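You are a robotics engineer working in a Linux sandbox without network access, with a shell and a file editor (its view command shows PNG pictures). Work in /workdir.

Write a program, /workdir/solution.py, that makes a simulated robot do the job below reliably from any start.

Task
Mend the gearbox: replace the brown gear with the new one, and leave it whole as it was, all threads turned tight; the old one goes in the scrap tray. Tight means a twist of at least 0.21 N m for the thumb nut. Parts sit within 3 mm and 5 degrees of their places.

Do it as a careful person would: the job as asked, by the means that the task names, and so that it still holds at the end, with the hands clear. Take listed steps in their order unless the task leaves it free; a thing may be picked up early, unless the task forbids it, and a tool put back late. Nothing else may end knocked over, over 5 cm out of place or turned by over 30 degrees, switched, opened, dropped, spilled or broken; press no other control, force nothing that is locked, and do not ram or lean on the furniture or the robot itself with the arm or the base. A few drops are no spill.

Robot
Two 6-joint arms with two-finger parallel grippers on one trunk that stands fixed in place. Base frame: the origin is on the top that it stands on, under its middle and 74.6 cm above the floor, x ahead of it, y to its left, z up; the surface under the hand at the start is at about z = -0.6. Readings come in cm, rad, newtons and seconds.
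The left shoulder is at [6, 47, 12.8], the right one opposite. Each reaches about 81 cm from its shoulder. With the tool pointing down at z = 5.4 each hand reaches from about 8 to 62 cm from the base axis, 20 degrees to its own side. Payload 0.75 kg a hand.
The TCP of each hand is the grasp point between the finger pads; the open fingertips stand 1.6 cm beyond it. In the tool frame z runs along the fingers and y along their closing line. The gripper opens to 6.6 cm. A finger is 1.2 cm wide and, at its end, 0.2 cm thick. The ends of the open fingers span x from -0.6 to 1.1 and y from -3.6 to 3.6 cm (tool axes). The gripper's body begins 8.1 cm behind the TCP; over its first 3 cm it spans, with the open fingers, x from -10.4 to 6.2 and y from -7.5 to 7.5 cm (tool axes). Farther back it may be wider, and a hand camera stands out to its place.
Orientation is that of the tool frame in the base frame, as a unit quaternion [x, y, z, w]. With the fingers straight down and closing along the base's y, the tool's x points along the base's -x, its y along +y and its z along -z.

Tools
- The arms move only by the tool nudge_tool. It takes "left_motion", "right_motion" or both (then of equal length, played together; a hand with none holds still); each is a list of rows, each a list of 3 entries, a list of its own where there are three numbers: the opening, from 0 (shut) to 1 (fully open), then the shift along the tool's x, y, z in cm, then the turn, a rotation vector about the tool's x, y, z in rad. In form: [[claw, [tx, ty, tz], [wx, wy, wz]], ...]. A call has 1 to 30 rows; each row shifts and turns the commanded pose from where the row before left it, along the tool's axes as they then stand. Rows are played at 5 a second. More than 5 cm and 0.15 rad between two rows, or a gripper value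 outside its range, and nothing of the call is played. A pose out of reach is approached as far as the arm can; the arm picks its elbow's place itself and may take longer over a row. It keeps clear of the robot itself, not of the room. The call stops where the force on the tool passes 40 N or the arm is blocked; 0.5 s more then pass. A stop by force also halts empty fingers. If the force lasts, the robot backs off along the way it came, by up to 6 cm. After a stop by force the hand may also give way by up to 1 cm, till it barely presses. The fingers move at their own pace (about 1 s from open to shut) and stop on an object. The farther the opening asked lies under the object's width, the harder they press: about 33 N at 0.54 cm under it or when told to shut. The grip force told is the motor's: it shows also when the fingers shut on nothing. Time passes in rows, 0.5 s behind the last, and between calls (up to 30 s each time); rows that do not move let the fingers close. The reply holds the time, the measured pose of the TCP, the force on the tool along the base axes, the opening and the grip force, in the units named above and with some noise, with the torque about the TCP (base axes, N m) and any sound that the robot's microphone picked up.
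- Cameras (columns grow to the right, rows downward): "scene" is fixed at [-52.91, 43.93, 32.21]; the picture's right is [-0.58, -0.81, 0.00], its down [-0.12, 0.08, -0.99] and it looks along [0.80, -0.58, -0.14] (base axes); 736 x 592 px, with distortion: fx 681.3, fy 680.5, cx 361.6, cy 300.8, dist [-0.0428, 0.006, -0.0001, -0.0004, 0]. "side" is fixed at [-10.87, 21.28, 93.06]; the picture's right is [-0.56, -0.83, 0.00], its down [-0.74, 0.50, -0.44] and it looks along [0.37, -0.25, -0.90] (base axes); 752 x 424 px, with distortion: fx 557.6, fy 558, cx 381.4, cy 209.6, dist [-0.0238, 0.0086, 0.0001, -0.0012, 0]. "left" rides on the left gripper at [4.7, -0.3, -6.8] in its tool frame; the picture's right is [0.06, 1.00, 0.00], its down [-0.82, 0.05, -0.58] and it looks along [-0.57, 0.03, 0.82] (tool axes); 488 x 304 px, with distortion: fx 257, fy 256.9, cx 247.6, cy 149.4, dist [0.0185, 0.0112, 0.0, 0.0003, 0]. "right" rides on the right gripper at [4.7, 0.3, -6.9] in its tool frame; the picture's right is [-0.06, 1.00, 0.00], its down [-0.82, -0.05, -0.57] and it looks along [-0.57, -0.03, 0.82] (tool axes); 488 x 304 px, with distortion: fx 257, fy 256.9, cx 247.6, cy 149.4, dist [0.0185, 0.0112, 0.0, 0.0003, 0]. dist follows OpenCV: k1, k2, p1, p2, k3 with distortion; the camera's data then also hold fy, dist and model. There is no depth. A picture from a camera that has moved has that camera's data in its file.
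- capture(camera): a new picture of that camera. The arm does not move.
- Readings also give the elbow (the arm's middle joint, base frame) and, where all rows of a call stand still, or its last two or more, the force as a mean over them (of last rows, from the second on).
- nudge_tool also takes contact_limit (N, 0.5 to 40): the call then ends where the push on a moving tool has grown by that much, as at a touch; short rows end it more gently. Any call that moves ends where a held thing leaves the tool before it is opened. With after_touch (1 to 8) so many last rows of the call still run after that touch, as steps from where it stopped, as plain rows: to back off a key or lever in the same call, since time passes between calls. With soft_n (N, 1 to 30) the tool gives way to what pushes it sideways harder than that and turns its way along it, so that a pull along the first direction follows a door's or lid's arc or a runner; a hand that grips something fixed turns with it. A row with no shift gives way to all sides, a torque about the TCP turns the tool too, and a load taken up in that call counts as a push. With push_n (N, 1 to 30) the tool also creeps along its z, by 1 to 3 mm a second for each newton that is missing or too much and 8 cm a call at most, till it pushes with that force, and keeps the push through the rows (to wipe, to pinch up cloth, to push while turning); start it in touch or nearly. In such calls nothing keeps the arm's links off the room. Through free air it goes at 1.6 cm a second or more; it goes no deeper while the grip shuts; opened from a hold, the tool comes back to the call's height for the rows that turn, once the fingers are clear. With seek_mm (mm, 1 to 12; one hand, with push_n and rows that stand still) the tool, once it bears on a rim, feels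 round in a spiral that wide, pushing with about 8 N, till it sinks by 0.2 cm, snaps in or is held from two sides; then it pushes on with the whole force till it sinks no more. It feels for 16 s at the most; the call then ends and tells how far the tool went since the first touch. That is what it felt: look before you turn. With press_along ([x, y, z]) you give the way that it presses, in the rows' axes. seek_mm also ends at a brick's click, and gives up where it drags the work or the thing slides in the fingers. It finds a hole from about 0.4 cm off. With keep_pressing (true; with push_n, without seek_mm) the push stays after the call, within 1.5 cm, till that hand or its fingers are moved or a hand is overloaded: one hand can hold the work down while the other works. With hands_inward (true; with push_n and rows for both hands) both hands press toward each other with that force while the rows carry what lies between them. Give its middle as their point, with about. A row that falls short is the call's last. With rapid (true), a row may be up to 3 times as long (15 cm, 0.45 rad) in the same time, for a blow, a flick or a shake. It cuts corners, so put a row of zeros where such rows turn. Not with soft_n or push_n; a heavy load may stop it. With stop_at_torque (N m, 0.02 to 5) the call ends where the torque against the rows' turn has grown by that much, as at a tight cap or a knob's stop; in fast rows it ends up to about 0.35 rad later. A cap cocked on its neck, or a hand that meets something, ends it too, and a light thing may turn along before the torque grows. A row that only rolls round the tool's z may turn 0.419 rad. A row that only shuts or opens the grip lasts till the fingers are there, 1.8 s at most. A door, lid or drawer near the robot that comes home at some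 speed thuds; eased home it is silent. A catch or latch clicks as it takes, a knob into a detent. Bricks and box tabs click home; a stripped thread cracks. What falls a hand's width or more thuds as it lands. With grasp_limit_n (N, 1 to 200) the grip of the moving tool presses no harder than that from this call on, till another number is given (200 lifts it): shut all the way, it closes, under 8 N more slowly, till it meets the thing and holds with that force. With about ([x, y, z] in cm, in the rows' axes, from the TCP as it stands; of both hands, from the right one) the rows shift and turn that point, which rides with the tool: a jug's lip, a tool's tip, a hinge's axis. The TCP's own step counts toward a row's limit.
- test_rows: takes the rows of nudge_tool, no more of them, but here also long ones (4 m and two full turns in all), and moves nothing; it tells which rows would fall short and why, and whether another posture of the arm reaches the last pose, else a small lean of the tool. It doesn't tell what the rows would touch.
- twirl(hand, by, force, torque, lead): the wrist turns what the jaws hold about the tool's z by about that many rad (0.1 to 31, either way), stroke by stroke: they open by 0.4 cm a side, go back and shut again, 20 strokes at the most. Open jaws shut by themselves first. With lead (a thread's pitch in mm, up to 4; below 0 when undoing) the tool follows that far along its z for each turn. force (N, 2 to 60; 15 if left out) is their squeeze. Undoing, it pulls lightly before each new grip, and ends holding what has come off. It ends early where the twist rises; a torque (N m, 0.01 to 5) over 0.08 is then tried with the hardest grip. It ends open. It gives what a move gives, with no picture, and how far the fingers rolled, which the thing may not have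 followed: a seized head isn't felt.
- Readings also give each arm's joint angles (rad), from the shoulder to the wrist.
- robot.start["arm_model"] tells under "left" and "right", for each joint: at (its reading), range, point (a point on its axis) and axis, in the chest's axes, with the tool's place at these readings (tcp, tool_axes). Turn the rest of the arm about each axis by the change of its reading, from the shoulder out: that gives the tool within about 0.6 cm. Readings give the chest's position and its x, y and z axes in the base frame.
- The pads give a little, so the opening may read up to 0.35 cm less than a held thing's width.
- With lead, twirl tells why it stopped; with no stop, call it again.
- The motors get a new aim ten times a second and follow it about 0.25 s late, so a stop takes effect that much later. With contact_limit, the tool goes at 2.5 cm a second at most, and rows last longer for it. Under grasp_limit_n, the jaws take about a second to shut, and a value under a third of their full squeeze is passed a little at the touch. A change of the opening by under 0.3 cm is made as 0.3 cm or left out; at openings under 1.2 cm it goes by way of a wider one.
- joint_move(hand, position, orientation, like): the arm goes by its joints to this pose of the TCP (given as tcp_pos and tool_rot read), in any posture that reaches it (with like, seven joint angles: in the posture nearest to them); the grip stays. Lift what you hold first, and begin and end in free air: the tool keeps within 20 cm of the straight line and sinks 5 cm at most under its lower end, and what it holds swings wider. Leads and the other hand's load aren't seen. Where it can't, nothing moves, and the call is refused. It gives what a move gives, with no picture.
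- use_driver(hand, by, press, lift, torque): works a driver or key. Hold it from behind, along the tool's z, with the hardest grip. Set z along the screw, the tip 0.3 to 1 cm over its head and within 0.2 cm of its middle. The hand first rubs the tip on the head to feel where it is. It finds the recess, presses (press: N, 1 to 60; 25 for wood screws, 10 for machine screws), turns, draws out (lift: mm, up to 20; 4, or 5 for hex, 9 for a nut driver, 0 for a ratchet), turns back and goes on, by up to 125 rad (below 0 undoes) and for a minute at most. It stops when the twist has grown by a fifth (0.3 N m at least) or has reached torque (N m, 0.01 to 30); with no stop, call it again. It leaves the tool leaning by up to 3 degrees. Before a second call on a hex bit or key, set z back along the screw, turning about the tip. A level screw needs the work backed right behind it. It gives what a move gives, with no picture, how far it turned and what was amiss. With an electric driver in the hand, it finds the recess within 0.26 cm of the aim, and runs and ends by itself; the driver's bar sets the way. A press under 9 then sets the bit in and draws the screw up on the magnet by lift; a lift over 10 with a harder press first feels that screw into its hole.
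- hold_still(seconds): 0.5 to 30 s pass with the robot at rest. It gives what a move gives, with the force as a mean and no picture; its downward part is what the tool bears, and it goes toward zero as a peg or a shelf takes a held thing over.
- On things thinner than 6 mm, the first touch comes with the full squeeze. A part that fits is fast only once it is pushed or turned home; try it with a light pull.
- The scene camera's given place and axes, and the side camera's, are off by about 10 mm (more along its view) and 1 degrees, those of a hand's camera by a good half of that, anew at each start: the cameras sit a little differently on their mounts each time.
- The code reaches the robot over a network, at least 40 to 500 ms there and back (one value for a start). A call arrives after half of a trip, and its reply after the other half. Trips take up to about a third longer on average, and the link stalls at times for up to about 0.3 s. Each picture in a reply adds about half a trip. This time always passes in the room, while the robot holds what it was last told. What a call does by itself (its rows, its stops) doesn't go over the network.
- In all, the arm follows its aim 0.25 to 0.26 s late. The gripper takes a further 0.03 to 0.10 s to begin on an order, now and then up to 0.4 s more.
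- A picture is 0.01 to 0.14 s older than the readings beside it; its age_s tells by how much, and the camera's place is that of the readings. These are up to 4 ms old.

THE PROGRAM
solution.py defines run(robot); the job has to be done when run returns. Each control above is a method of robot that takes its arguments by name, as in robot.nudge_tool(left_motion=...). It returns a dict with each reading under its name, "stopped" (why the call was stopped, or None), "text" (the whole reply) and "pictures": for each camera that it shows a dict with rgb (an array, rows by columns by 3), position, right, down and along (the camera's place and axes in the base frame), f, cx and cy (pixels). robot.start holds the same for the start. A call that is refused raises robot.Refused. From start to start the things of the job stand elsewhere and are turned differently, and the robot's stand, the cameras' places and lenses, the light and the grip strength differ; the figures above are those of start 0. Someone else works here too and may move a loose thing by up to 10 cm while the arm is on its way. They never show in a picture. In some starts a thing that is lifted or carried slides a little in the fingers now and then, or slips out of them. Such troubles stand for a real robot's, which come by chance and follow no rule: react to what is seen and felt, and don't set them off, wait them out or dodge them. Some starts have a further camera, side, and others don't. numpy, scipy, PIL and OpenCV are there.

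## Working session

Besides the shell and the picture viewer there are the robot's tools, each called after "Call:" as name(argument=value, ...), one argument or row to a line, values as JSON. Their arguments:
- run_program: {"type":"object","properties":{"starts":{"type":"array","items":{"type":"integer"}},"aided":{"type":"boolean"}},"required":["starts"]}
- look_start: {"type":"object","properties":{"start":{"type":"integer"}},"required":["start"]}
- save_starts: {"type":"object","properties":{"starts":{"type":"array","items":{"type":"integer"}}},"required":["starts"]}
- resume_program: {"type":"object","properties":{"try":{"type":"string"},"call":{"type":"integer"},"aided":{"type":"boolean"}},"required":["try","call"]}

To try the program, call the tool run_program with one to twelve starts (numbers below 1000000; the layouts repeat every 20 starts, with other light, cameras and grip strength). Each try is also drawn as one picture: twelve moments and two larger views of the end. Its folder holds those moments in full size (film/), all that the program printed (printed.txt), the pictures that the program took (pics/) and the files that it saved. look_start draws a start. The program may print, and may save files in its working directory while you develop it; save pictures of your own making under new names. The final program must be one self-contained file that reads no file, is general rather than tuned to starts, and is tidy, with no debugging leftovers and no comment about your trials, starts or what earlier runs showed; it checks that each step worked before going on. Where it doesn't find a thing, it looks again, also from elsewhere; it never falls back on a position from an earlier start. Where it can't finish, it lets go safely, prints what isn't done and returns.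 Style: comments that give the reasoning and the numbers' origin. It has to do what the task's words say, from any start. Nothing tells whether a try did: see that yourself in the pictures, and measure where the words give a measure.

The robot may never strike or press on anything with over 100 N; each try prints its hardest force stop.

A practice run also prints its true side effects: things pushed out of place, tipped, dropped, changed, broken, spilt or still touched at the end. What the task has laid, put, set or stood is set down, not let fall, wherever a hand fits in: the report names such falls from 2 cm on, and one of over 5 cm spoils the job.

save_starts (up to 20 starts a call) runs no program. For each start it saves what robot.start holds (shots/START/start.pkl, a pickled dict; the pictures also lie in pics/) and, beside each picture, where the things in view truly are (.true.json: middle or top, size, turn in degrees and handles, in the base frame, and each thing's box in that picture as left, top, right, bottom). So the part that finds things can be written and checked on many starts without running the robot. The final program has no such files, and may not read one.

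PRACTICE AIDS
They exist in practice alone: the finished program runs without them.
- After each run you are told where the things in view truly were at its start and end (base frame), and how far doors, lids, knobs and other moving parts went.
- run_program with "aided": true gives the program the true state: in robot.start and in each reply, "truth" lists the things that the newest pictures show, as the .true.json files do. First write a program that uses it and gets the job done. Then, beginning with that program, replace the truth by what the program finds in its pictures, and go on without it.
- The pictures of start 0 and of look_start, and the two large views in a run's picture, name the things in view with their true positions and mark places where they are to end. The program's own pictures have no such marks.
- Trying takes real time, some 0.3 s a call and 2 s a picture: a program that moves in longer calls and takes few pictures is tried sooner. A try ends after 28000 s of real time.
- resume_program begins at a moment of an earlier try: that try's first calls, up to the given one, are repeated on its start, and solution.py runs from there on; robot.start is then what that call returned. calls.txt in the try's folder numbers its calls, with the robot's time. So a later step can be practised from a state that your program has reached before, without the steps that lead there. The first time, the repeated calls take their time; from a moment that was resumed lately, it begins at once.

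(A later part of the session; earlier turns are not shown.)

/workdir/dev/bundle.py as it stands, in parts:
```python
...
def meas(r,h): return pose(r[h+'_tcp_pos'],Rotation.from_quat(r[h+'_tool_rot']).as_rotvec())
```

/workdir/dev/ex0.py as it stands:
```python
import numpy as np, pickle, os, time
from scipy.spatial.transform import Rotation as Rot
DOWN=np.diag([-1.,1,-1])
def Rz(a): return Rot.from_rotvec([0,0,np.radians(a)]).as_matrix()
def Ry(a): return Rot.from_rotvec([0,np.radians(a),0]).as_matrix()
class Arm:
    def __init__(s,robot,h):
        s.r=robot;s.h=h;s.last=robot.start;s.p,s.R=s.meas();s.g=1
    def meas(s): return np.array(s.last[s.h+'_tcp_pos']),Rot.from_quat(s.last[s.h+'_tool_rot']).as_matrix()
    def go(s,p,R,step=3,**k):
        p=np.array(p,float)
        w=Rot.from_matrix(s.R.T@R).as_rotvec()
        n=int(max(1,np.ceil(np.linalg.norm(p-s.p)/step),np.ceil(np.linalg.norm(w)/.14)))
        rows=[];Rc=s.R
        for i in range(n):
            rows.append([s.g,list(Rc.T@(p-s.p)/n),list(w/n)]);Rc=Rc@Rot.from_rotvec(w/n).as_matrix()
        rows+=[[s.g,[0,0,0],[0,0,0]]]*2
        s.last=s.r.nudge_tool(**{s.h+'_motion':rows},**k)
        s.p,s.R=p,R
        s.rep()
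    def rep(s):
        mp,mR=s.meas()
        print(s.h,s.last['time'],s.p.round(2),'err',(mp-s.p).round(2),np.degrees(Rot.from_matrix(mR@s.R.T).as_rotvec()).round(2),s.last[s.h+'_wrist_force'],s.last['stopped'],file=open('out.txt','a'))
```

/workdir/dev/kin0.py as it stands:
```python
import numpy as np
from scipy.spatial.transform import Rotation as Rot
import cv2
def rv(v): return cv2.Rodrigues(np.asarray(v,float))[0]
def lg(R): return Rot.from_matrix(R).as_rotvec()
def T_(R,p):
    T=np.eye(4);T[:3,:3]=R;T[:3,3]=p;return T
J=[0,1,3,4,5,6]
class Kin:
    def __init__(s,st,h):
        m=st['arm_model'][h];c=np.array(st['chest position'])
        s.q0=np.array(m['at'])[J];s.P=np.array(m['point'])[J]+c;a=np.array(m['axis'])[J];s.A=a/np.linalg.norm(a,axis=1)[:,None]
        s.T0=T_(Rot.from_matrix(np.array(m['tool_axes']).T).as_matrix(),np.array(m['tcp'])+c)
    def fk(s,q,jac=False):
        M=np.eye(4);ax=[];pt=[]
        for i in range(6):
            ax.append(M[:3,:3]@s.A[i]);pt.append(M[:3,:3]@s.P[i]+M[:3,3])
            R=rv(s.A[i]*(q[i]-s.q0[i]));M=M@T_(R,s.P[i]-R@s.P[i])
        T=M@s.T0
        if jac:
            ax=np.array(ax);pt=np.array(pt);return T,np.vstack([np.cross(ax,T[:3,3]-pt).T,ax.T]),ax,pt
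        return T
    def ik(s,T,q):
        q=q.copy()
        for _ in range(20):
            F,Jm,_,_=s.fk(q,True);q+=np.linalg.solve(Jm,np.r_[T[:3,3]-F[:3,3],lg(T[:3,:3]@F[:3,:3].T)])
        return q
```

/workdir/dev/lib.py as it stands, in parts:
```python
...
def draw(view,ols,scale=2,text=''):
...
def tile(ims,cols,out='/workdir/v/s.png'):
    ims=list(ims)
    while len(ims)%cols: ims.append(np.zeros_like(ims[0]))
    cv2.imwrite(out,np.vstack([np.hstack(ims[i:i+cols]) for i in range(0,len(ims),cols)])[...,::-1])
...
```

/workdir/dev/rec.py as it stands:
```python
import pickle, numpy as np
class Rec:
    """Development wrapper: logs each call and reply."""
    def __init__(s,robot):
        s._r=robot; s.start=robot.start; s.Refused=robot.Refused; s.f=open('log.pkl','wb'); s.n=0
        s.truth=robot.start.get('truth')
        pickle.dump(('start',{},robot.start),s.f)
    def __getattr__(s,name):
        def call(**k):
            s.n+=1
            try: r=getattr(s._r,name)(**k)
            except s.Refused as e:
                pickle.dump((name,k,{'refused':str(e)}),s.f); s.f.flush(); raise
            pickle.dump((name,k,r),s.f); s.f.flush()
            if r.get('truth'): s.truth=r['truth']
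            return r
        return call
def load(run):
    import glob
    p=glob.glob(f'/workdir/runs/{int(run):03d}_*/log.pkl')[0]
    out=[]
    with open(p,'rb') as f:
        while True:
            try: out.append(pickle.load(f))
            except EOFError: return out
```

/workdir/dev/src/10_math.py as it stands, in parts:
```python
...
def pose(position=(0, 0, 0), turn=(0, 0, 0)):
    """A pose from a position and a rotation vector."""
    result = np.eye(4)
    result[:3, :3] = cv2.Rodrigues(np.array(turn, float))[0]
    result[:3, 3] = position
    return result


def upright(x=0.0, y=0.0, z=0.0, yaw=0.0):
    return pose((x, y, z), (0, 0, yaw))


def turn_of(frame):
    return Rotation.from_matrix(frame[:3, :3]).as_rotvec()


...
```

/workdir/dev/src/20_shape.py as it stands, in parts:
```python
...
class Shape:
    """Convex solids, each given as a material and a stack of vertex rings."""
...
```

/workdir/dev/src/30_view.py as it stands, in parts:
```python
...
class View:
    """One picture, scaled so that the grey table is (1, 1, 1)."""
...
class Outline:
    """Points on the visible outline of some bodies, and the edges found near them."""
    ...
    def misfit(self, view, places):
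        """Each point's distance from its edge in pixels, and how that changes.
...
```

```bash
cd /workdir/dev; cat > /tmp/c.py <<'E'
import sys; sys.path.insert(0,'/workdir/dev')
from bundle import *
from kin0 import Kin,J
import pickle
from scipy.optimize import least_squares
G,st,data=pickle.load(open('/tmp/poses4.pkl','rb'));K=Kin(st,'left')
data=[d for i,d in enumerate(data) if i not in(20,21)]
Ms=[inv(meas(r,'left'))@C for r,C,X,H in data]
M0=pose(np.mean([m[:3,3] for m in Ms],0),np.mean([turn_of(m) for m in Ms],0))
print('mount scatter',np.std([gap(m,M0) for m in Ms],0)*[10,10,10,1000,1000,1000], gap(inv(K.T0)@View(st['pictures']['left']).camera,M0)*[10,10,10,1000,1000,1000])
Q=[K.ik(C@inv(M0),np.array(r['left_joint angles'])[J]) for r,C,X,H in data]
def pred(p,q):
    T,Jm,ax,pt=K.fk(q,True)
    lev=np.array([np.cross(pt[4]-pt[j],[0,0,-1])@ax[j] for j in range(6)])/40
    dq=p[:6].copy();dq[1]+=p[16]*lev[1];dq[2]+=p[17]*lev[2]
    return inv(G@pose(p[12:15],(0,0,p[15])))@K.fk(q+dq)@M0@pose(p[6:9],p[9:12])
for sg in (1e-6,.03):
  sig=np.r_[[.04]*6,[.5]*3,[.01]*3,[.03]*3,.003,sg,sg]
  def res(p,raw=False):
    o=[]
    for q,(r,C,X,H) in zip(Q,data):
        d=X@pred(p,q);e=np.r_[d[:3,3],turn_of(d)]
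        if raw: o.append(np.r_[gap(inv(X)@inv(M0),pred(p,q)@inv(M0))]*[10,10,10,1000,1000,1000]);continue
        W=np.linalg.cholesky(inv(inv(H)*1+np.diag([.02]*3+[.001]*3)**2)).T;o.append(W@e)
    return np.array(o) if raw else np.r_[np.concatenate(o),p/sig]
  s=least_squares(res,np.zeros(18),x_scale=sig);p=s.x
  print(s.cost,p[:6]/DEG,p[6:9],p[9:12]/DEG,p[12:16],p[16:]/DEG);print(res(p,True).std(0))
print(np.c_[res(p,True),[r['left_wrist_force'] for r,_,_,_ in data]])
E
python3 /tmp/c.py
```

```text
mount scatter [0.15 0.2  0.14 1.24 0.95 0.86] [-0.01 -0.22 -0.01 -0.85  0.24  0.02]
73.5857606170163 [-0.05 -0.    0.05 -0.16  0.04  3.04] [ 0.21 -0.38  0.55] [-0.55  0.05 -0.23] [ 0.   -0.    0.05  0.  ] [-0.  0.]
[0.17 0.29 0.23 3.62 1.44 1.9 ]
71.28729985855493 [-0.06  0.11 -0.12 -0.14 -0.    3.04] [ 0.21 -0.38  0.55] [-0.56  0.06 -0.22] [ 0.   -0.    0.03  0.  ] [-0.08  0.29]
[0.19 0.29 0.22 3.7  1.44 1.87]
[[ 0.   -0.76 -0.03  3.04 -0.2  -1.95 -6.1   5.7  -2.1 ]
 [-0.31 -0.4  -0.15  1.1  -2.05 -1.96 -8.7   7.4  -2.5 ]
 [ 0.12 -0.26  0.11  0.7  -0.94 -0.76  4.9  -5.    1.7 ]
 [-0.12 -0.08  0.03  1.28 -1.7  -2.77 -4.3   4.8  -1.7 ]
 [-0.09  0.07 -0.13  0.69 -0.57 -2.88 -3.4   5.   -2.  ]
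 [ 0.15  0.46  0.01 -0.7  -0.48 -0.68 -4.2   5.1  -2.7 ]
 [ 0.   -0.1  -0.24  0.52  0.39 -0.03 -1.5   1.5  -0.6 ]
 [ 0.09  0.4   0.12  0.47  0.66  0.57 -2.2   5.   -1.  ]
 [-0.03  0.24 -0.16 -0.15 -1.52  0.87 -4.1   7.2  -1.9 ]
 [-0.23 -0.12 -0.46 -0.31 -2.14  1.75  0.1   1.4  -0.2 ]
 [-0.08 -0.21 -0.55  0.37 -1.04 -1.53 -3.5   6.   -1.4 ]
 [-0.09  0.02 -0.06  0.16 -0.35 -0.42 -1.2   1.5  -0.2 ]
 [-0.05 -0.01  0.32  1.49  1.45  1.13  4.2  -5.1   1.  ]
 [-0.08  0.03  0.27  0.08  1.19  1.42  1.7  -0.7   2.  ]
 [ 0.05 -0.01 -0.19 -0.1  -1.16  1.93 -1.1   1.7   0.  ]
 [ 0.08 -0.06 -0.19 -0.73 -0.84  0.93 -6.    5.5   2.9 ]
 [ 0.18  0.02  0.23 -2.75  3.39  3.3   4.5  -4.5   0.3 ]
 [-0.61  0.31 -0.39 14.05 -2.57 -4.01  0.3  -0.9   1.6 ]
 [-0.35 -0.1  -0.14  6.9  -1.44 -2.78 -1.    5.8  -0.1 ]
 [ 0.33 -0.5   0.33 -0.27 -2.25 -2.5  -0.7   5.8   0.4 ]
 [-0.05  0.57  0.18 -9.05  0.29 -1.53 -4.6  10.8  -2.4 ]
 [ 0.25  0.17 -0.04 -2.56  0.45 -0.74 -6.2  11.3  -1.6 ]
 [ 0.18  0.1   0.02  0.28  1.99  1.93 -6.9  12.6  -2.6 ]
 [-0.08  0.25 -0.05  0.04  1.93  2.25 -1.5   0.6   0.7 ]
 [-0.12  0.01  0.04 -1.28 -0.09  0.96  4.8  -9.1  -0.9 ]
 [ 0.06  0.31 -0.13 -1.37  0.22 -0.55 -0.4   1.2  -3.1 ]]
```

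```bash
cd /workdir/dev; cat > /tmp/d.py <<'E'
import sys; sys.path.insert(0,'/workdir/dev')
from bundle import *
L=load(4)
F=dict(tz=1.6,tz2=1.6,tx0=-.5,tx1=.6,ty=0.,tt=.2,bx0=-1.5,bx1=1.8,by=0.,bt=2.2)
def sol(F):
    return [[(FINGER,np.array([[(F['tx0'],s*F['ty'],F['tz2']),(F['tx1'],s*F['ty'],F['tz']),(F['tx1'],s*F['tt'],F['tz']),(F['tx0'],s*F['tt'],F['tz2'])],[(F['bx0'],s*F['by'],-5),(F['bx1'],s*F['by'],-5),(F['bx1'],s*F['bt'],-5),(F['bx0'],s*F['bt'],-5)]]))] for s in(-1,1)]
caps=[i for i,(n,k,r) in enumerate(L) if n=='capture'];items=[]
M0=inv(meas(L[0][2],'left'))@View(L[0][2]['pictures']['left']).camera@pose([ 0.21,-0.38,0.55],np.array([-0.55,0.05,-0.23])*DEG);print(M0)
for i in caps[5:8]+caps[-6:]:
    v=View(L[i][2]['pictures']['left']);w=L[i-1][2]['left_grip_width'];print(L[i-1][1]['left_motion'][0][0],w,L[i-1][2]['left_grasp_force'])
    items.append(dict(view=v,X=inv(M0),locs=[upright(0,s*w/2) for s in(-1,1)],chosen=[0,1],extra=[],spin=[]))
from scipy.optimize import least_squares
fr=['tz','tz2','tx0','tx1','ty','tt','bx0','bx1','by','bt']
for reach in (25,20,12,8,4,3,3,2):
    sh=[Shape(s) for s in sol(F)]
    for it in items: it['o']=Outline(it['view'],[(s,it['X']@l) for s,l in zip(sh,it['locs'])],[0,1],reach)
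    x0=np.array([F[f] for f in fr])
    def res(x):
        V=np.array([s[0][1].reshape(-1,3) for s in sol(dict(zip(fr,x)))]);E=[]
        for it in items:
            o=it['o'];t=o.where[:,2:];o.points=V[o.body,o.where[:,0].astype(int)]*(1-t)+V[o.body,o.where[:,1].astype(int)]*t
            it['e']=o.misfit(it['view'],[it['X']@l for l in it['locs']])[0];E.append(it['e']*o.weights)
        return np.r_[np.concatenate(E),(x-x0)*2]
    s=least_squares(res,x0,loss='cauchy',f_scale=reach/4);F.update(zip(fr,s.x))
print({k:round(float(v),3) for k,v in F.items()},[np.median(abs(it['e'])).round(2) for it in items])
tile([draw(it['view'],[it['o']],1.6) for it in (items[1],items[4],items[6],items[8])],2)
E
python3 /tmp/d.py
```

```text
[[ 0.06 -0.81 -0.58  4.8 ]
 [ 1.    0.05  0.04 -0.05]
 [ 0.   -0.58  0.81 -6.18]
 [ 0.    0.    0.    1.  ]]
1 6.59 0.1
1 6.59 0.0
1 6.59 0.1
0.8 5.29 0.1
0.6 4.0 0.0
0.45 3.0 0.0
0.3 2.0 0.1
0.15 1.0 0.1
0 0.0 25.8
{'tz': 1.461, 'tz2': 1.472, 'tx0': -0.123, 'tx1': 0.86, 'ty': -0.01, 'tt': 0.144, 'bx0': -2.539, 'bx1': 2.236, 'by': 0.633, 'bt': 2.849} [np.float64(0.35), np.float64(0.36), np.float64(0.34), np.float64(0.29), np.float64(0.24), np.float64(0.19), np.float64(0.21), np.float64(0.23), np.float64(1.92)]
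```

View /workdir/v/s.png

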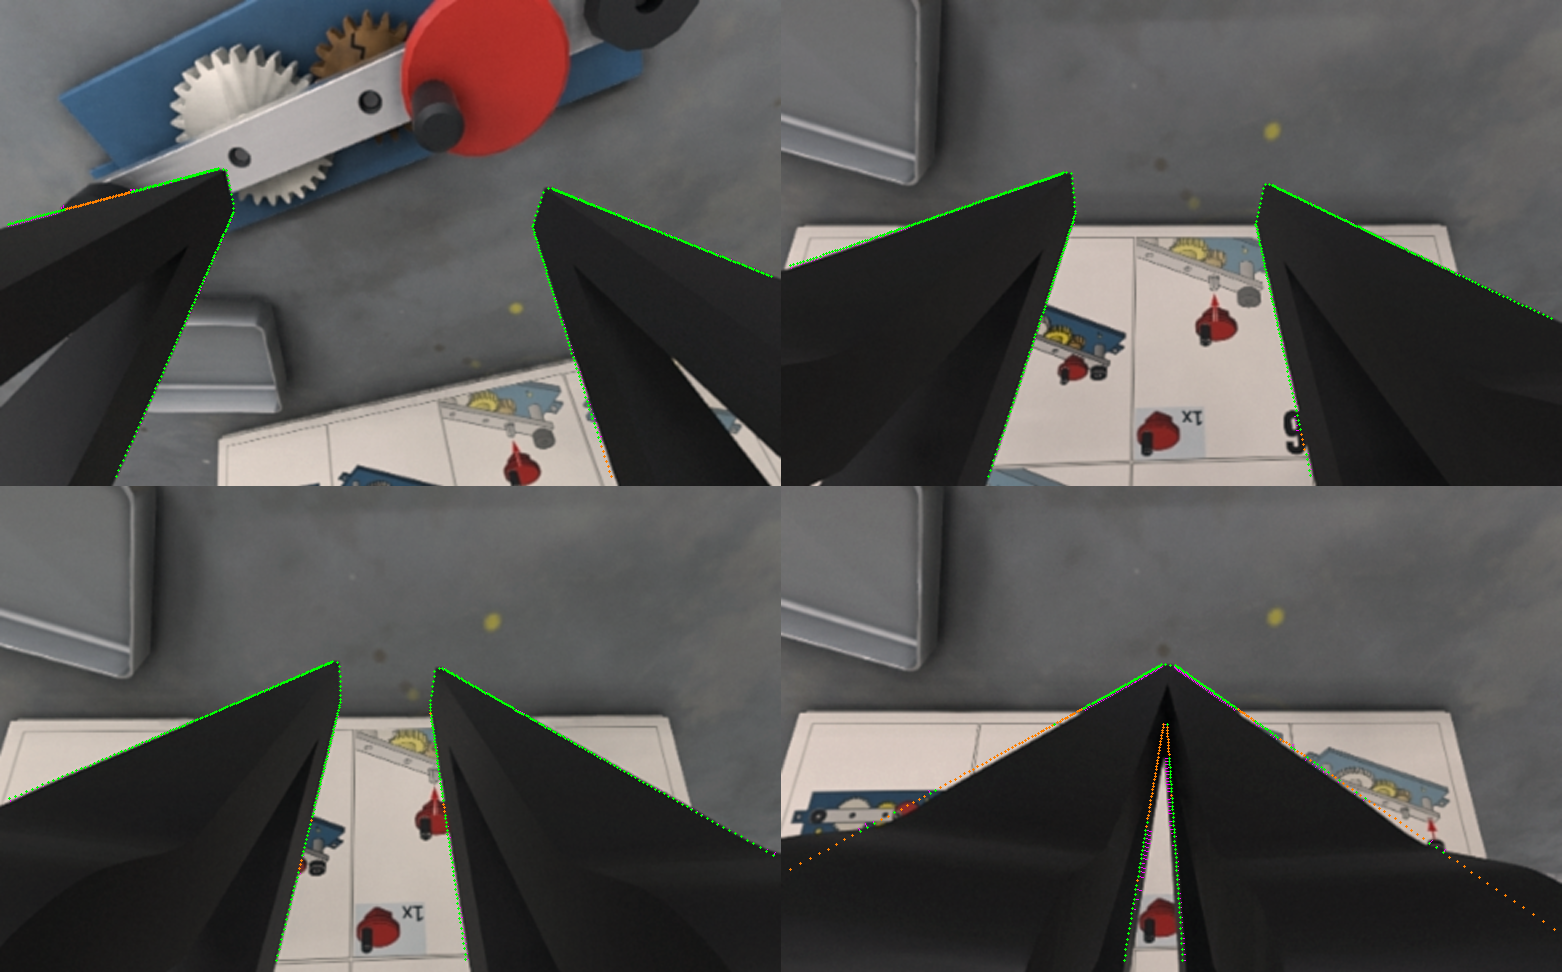

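```bash
cd /workdir; cat > solution.py <<'E'
import sys; sys.path.insert(0,'/workdir/dev')
from ex0 import *
from kin0 import *
from rec import Rec
np.set_printoptions(precision=1,suppress=True,linewidth=250)
def run(robot):
    robot=Rec(robot);f=open('fr.txt','w')
    L=Arm(robot,'left');R=Arm(robot,'right')
    R.go([28,-35,28],DOWN);L.go([28,35,28],DOWN)
    for A,p in((L,[22,5,16]),(R,[22,-20,16])):
        A.go(p,DOWN);K=Kin(robot.start,A.h)
        def q(): 
            p,R=A.meas();return K.ik(T_(R,p),np.array(A.last[A.h+'_joint angles'])[J])
        qc=K.ik(T_(A.R,A.p),q());Q=[];C=[]
        for d in [30]+[-3]*12+[3]*12+[1]*6+[-40,-10,-10,40,10,10,0,0]:
            qc=qc+d*1e-3*np.array([1,1,-1,1,-1,1]);T=K.fk(qc);A.go(T[:3,3],T[:3,:3]);Q.append(q());C.append(qc)
        print(A.h,file=f);print(((np.array(C)-Q)*1000).T.round().astype(int),file=f)
        A.go([28,35 if A is L else -35,28],DOWN)
E
```

```text
(no output)
```

Call:
run_program(
  starts=[9,16],
  aided=true,
)

```text
start 9: the program ran to its end; ended at 114 s after 84 calls; force stops 0; side effects: none; picture: runs/005_start9/film.png
truly, at the start (base frame, cm): brass pinion middle [31.9, 12.5, 3.6], turned -84.0 degrees; large gear middle [32.9, 2.5, 2.2], turned -84.0 degrees; new gear middle [13.3, -7.0, 0.8], turned 44.0 degrees; bridge bar middle [32.4, 7.0, 4.0], turned -84.0 degrees; hand wheel middle [31.9, 12.5, 7.4], turned -84.0 degrees; thumb nut middle [31.4, 17.8, 5.4], turned -84.0 degrees; thumb nut middle [33.5, -3.7, 5.4], turned -84.0 degrees; brown gear middle [32.3, 8.5, 2.2], turned -84.0 degrees; scrap top [47.2, -11.0, 0.0], turned 72.0 degrees; scrap tray middle [47.2, -11.0, 0.8], turned 72.0 degrees; leaflet middle [67.2, 5.9, 12.9], turned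 -87.0 degrees
truly, at the end (base frame, cm): brass pinion middle [31.9, 12.5, 3.6], turned -84.0 degrees; large gear middle [32.9, 2.5, 2.2], turned -84.0 degrees; new gear middle [13.3, -7.0, 0.8], turned 44.0 degrees; bridge bar middle [32.4, 7.0, 4.0], turned -84.0 degrees; hand wheel middle [31.9, 12.5, 7.4], turned -84.0 degrees; thumb nut middle [31.4, 17.8, 5.4], turned -84.0 degrees; thumb nut middle [33.5, -3.7, 5.4], turned -84.0 degrees; brown gear middle [32.3, 8.5, 2.2], turned -84.0 degrees; scrap top [47.2, -11.0, 0.0], turned 72.0 degrees; scrap tray middle [47.2, -11.0, 0.8], turned 72.0 degrees

start 16: the program ran to its end; ended at 128 s after 84 calls; force stops 0; side effects: none; picture: runs/005_start16/film.png
truly, at the start (base frame, cm): brass pinion middle [23.4, 7.4, 3.3], turned -80.0 degrees; large gear middle [25.2, -2.6, 1.8], turned -80.0 degrees; new gear middle [38.6, -8.2, 0.4], turned -161.0 degrees; bridge bar middle [24.4, 2.0, 3.7], turned -80.0 degrees; hand wheel middle [23.4, 7.4, 7.0], turned -80.0 degrees; thumb nut middle [22.5, 12.6, 5.0], turned -80.0 degrees; thumb nut middle [26.3, -8.7, 5.0], turned -80.0 degrees; brown gear middle [24.1, 3.4, 1.8], turned -80.0 degrees; scrap top [36.9, -21.4, -0.4], turned -81.0 degrees; scrap tray middle [36.9, -21.4, 0.5], turned -81.0 degrees; leaflet middle [58.1, 8.5, 12.5], turned -73.0 degrees
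truly, at the end (base frame, cm): brass pinion middle [23.4, 7.4, 3.3], turned -80.0 degrees; large gear middle [25.2, -2.6, 1.8], turned -80.0 degrees; new gear middle [38.6, -8.2, 0.4], turned -161.0 degrees; bridge bar middle [24.4, 2.0, 3.7], turned -80.0 degrees; hand wheel middle [23.4, 7.4, 7.0], turned -80.0 degrees; thumb nut middle [22.5, 12.6, 5.0], turned -80.0 degrees; thumb nut middle [26.3, -8.7, 5.0], turned -80.0 degrees; brown gear middle [24.1, 3.4, 1.8], turned -80.0 degrees; scrap top [36.9, -21.4, -0.4], turned -81.0 degrees; scrap tray middle [36.9, -21.4, 0.5], turned -81.0 degrees; leaflet middle [58.1, 8.5, 12.5], turned -73.0 degrees
```

```bash
cd /workdir; cat runs/00[56]*/fr.txt
```

```text
left
[[  0  -4  -6  -9  -8  -9  -7  -5  -8  -3  -7 -10  -6  -4   0   1   2   0   3   0   2   2   3   0   2   1  -1   0   0  -1   0  -8  -9  -7   1   1   1   1   1]
 [ 11   7   3   0  -3  -6  -9 -10 -15 -14 -14 -12 -12 -10  -7  -3  -1   3   6   9  10   7   9  10  11   8   7   7   7   7   8 -15 -16 -11   8   6   8   8   8]
 [-10  -5  -1   3   5   7   6   1   6   6   6   1   2   0  -3  -7  -8 -11 -10 -13 -12  -9 -11 -14 -17 -12 -10 -11 -11 -10 -10   8   6  -1 -10  -9 -12 -12 -12]
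 [  8   9   5   7   4   7   2   1   0  -1   7   7   3   7   9  12   9  10  11  13   9  10  12  11  12  13  14  14  15  12  12   3   1   1   6   7  10  10  10]
 [ -5  -1   4  -1   1  -4   0   4   2   0   0  -1   3  -2   3   0   2   1   0   1   3  -1  -1  -1   4   1  -1   0  -1  -1  -2  -1   2   7  -4   0   1   1   1]
 [ -1  -5  -8 -11 -10 -12 -10  -6  -9  -5  -8 -11  -9  -7  -3  -5  -2  -5  -3  -3  -1  -1   0  -4  -2  -3  -5  -4  -3  -6  -4 -15 -17  -6   0   2   3   3   3]]
right
[[  6   3   1  -3  -4  -7  -9  -8  -8 -10  -8  -9  -8  -5  -2   1   2   4   7   5   2   5   4   4   1   2   4   4   5   6   4  -4  -5  -6   1   6   3   3   3]
 [  9   6   2   1  -3  -5  -4  -3  -3  -3  -1  -1  -4  -1   3   6   9  10   9   8   4   6   6   8   8   9   8   7   7   8   7  -6  -6  -4   8   4   8   8   8]
 [-14  -7  -4  -2   1   3   3   1   3   4   1   1   5   2  -2  -5  -8 -10 -12 -10  -6  -7  -7  -9  -8  -9  -7  -8  -8  -9 -10   4   7   6  -7  -5 -12 -12 -12]
 [  6   4   1   0  -3   3   0  -1  -2   6   1   1   0   3   6   7   9   2   4   7  10   2   5   6  10  11  11   2   3   4   6  -1  -3  -4   8   6   8   8   8]
 [  4  -1   2   1   4   3   5   6   3   2   6   5   3   0  -3   1  -3  -1   1  -3  -2  -3  -3  -3  -3  -4  -5   2   0  -1  -1   6   3   2  -3  -3   6   6   6]
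 [  6   1  -1  -3  -5  -8 -10  -8  -6  -6  -4  -4  -5  -2   1  -6  -6   0   3   1  -4   0   1   0  -8  -7  -5  -4  -3  -2  -4  -2  -4  -7  -3   1  -2  -2  -2]]
left
[[  1  -2  -4  -8 -10  -9 -11 -10 -11 -11  -9  -9 -10  -6  -3  -1   2   4   3   2   1   3   3   2   1   1  -1  -1   0   1   3  -9 -12 -10  -2  -1  -1  -1  -1]
 [  2   0  -4  -7 -10 -13 -17 -17 -15 -12 -11 -11 -14 -11  -8  -4  -2   0   2   4  -2  -3   0   3   4   5   5   6   8   9   7 -20 -19 -19  -5   1  -2  -2  -2]
 [ -1   2   6   3   4   7   7   7   5   1  -1  -2   3  -1  -4  -7  -7  -4  -5  -8   2   8   4   1  -1  -2  -1  -2  -6  -7  -6  16  13  10   8  -1   4   4   4]
 [ 11   8   9   7   8   5   6   6   8   9   4   4   5   7   6  10   8  11  11  13   8  11   7  11  12  13  16  17   8   9   9   5   7   2  12   9   9   9   9]
 [ -8   1  -1   4  -3   0   2   2   5   4   7   8   6   0  -4  -5  -2  -5  -2  -1  -7 -14   0  -3   0  -1  -3  -4   4   3  -1  -5  -1   0 -14  -2  -9  -9  -9]
 [  2  -1  -4  -8  -9  -8  -9  -6  -8 -12  -9 -10  -9  -5  -4  -1   2   3   1   0  -1   0   1  -2  -3  -3  -5  -5  -4  -3  -2 -12 -16 -12  -6  -5  -3  -3  -3]]
right
[[  4   1  -2  -6  -6  -5  -6  -5  -7  -5  -7 -11  -9  -6  -3   1   2   3   4   3   2   5   4   5   4   5   4   4   5   6   5  -8 -14  -3   2   5   5   5   5]
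 [ 15  12   9   7   4   2  -1  -5  -4   2   4   1   2   5   8  12  14  17  16  14  17  18  16  17  15  14  14  15  16  17  16   4   6  -2  10  10  13  13  13]
 [-24 -21 -18 -15 -11  -9  -6  -2   0  -3  -8  -4  -8 -11 -14 -18 -18 -19 -16 -14 -19 -17 -15 -15 -14 -12 -14 -14 -15 -16 -17 -12 -12  -1 -12 -11 -16 -16 -16]
 [  3   5   2   1  -1  -1  -4  -2   3   5   1   5   1   4   7   6   8   6   8   5   8   2   5   5   7   9   4   5   6   7  10   3   5  -1   5   5   7   7   7]
 [  9  11  14   5   6   4   7   4   3   6  10   8  11   8   5  10   6   3  -1   3   1   2  -1   1  -3  -3   4   1   0  -1  -1  11  12   5   6  -2   4   4   4]
 [  3   1  -4  -6  -7  -7  -8  -6  -8  -4  -6  -9  -9  -6  -3   2   3   4   5   4   2   6   3   3   4   2   3   2   3   4   2 -10 -17  -4  -1   4   7   7   7]]
```

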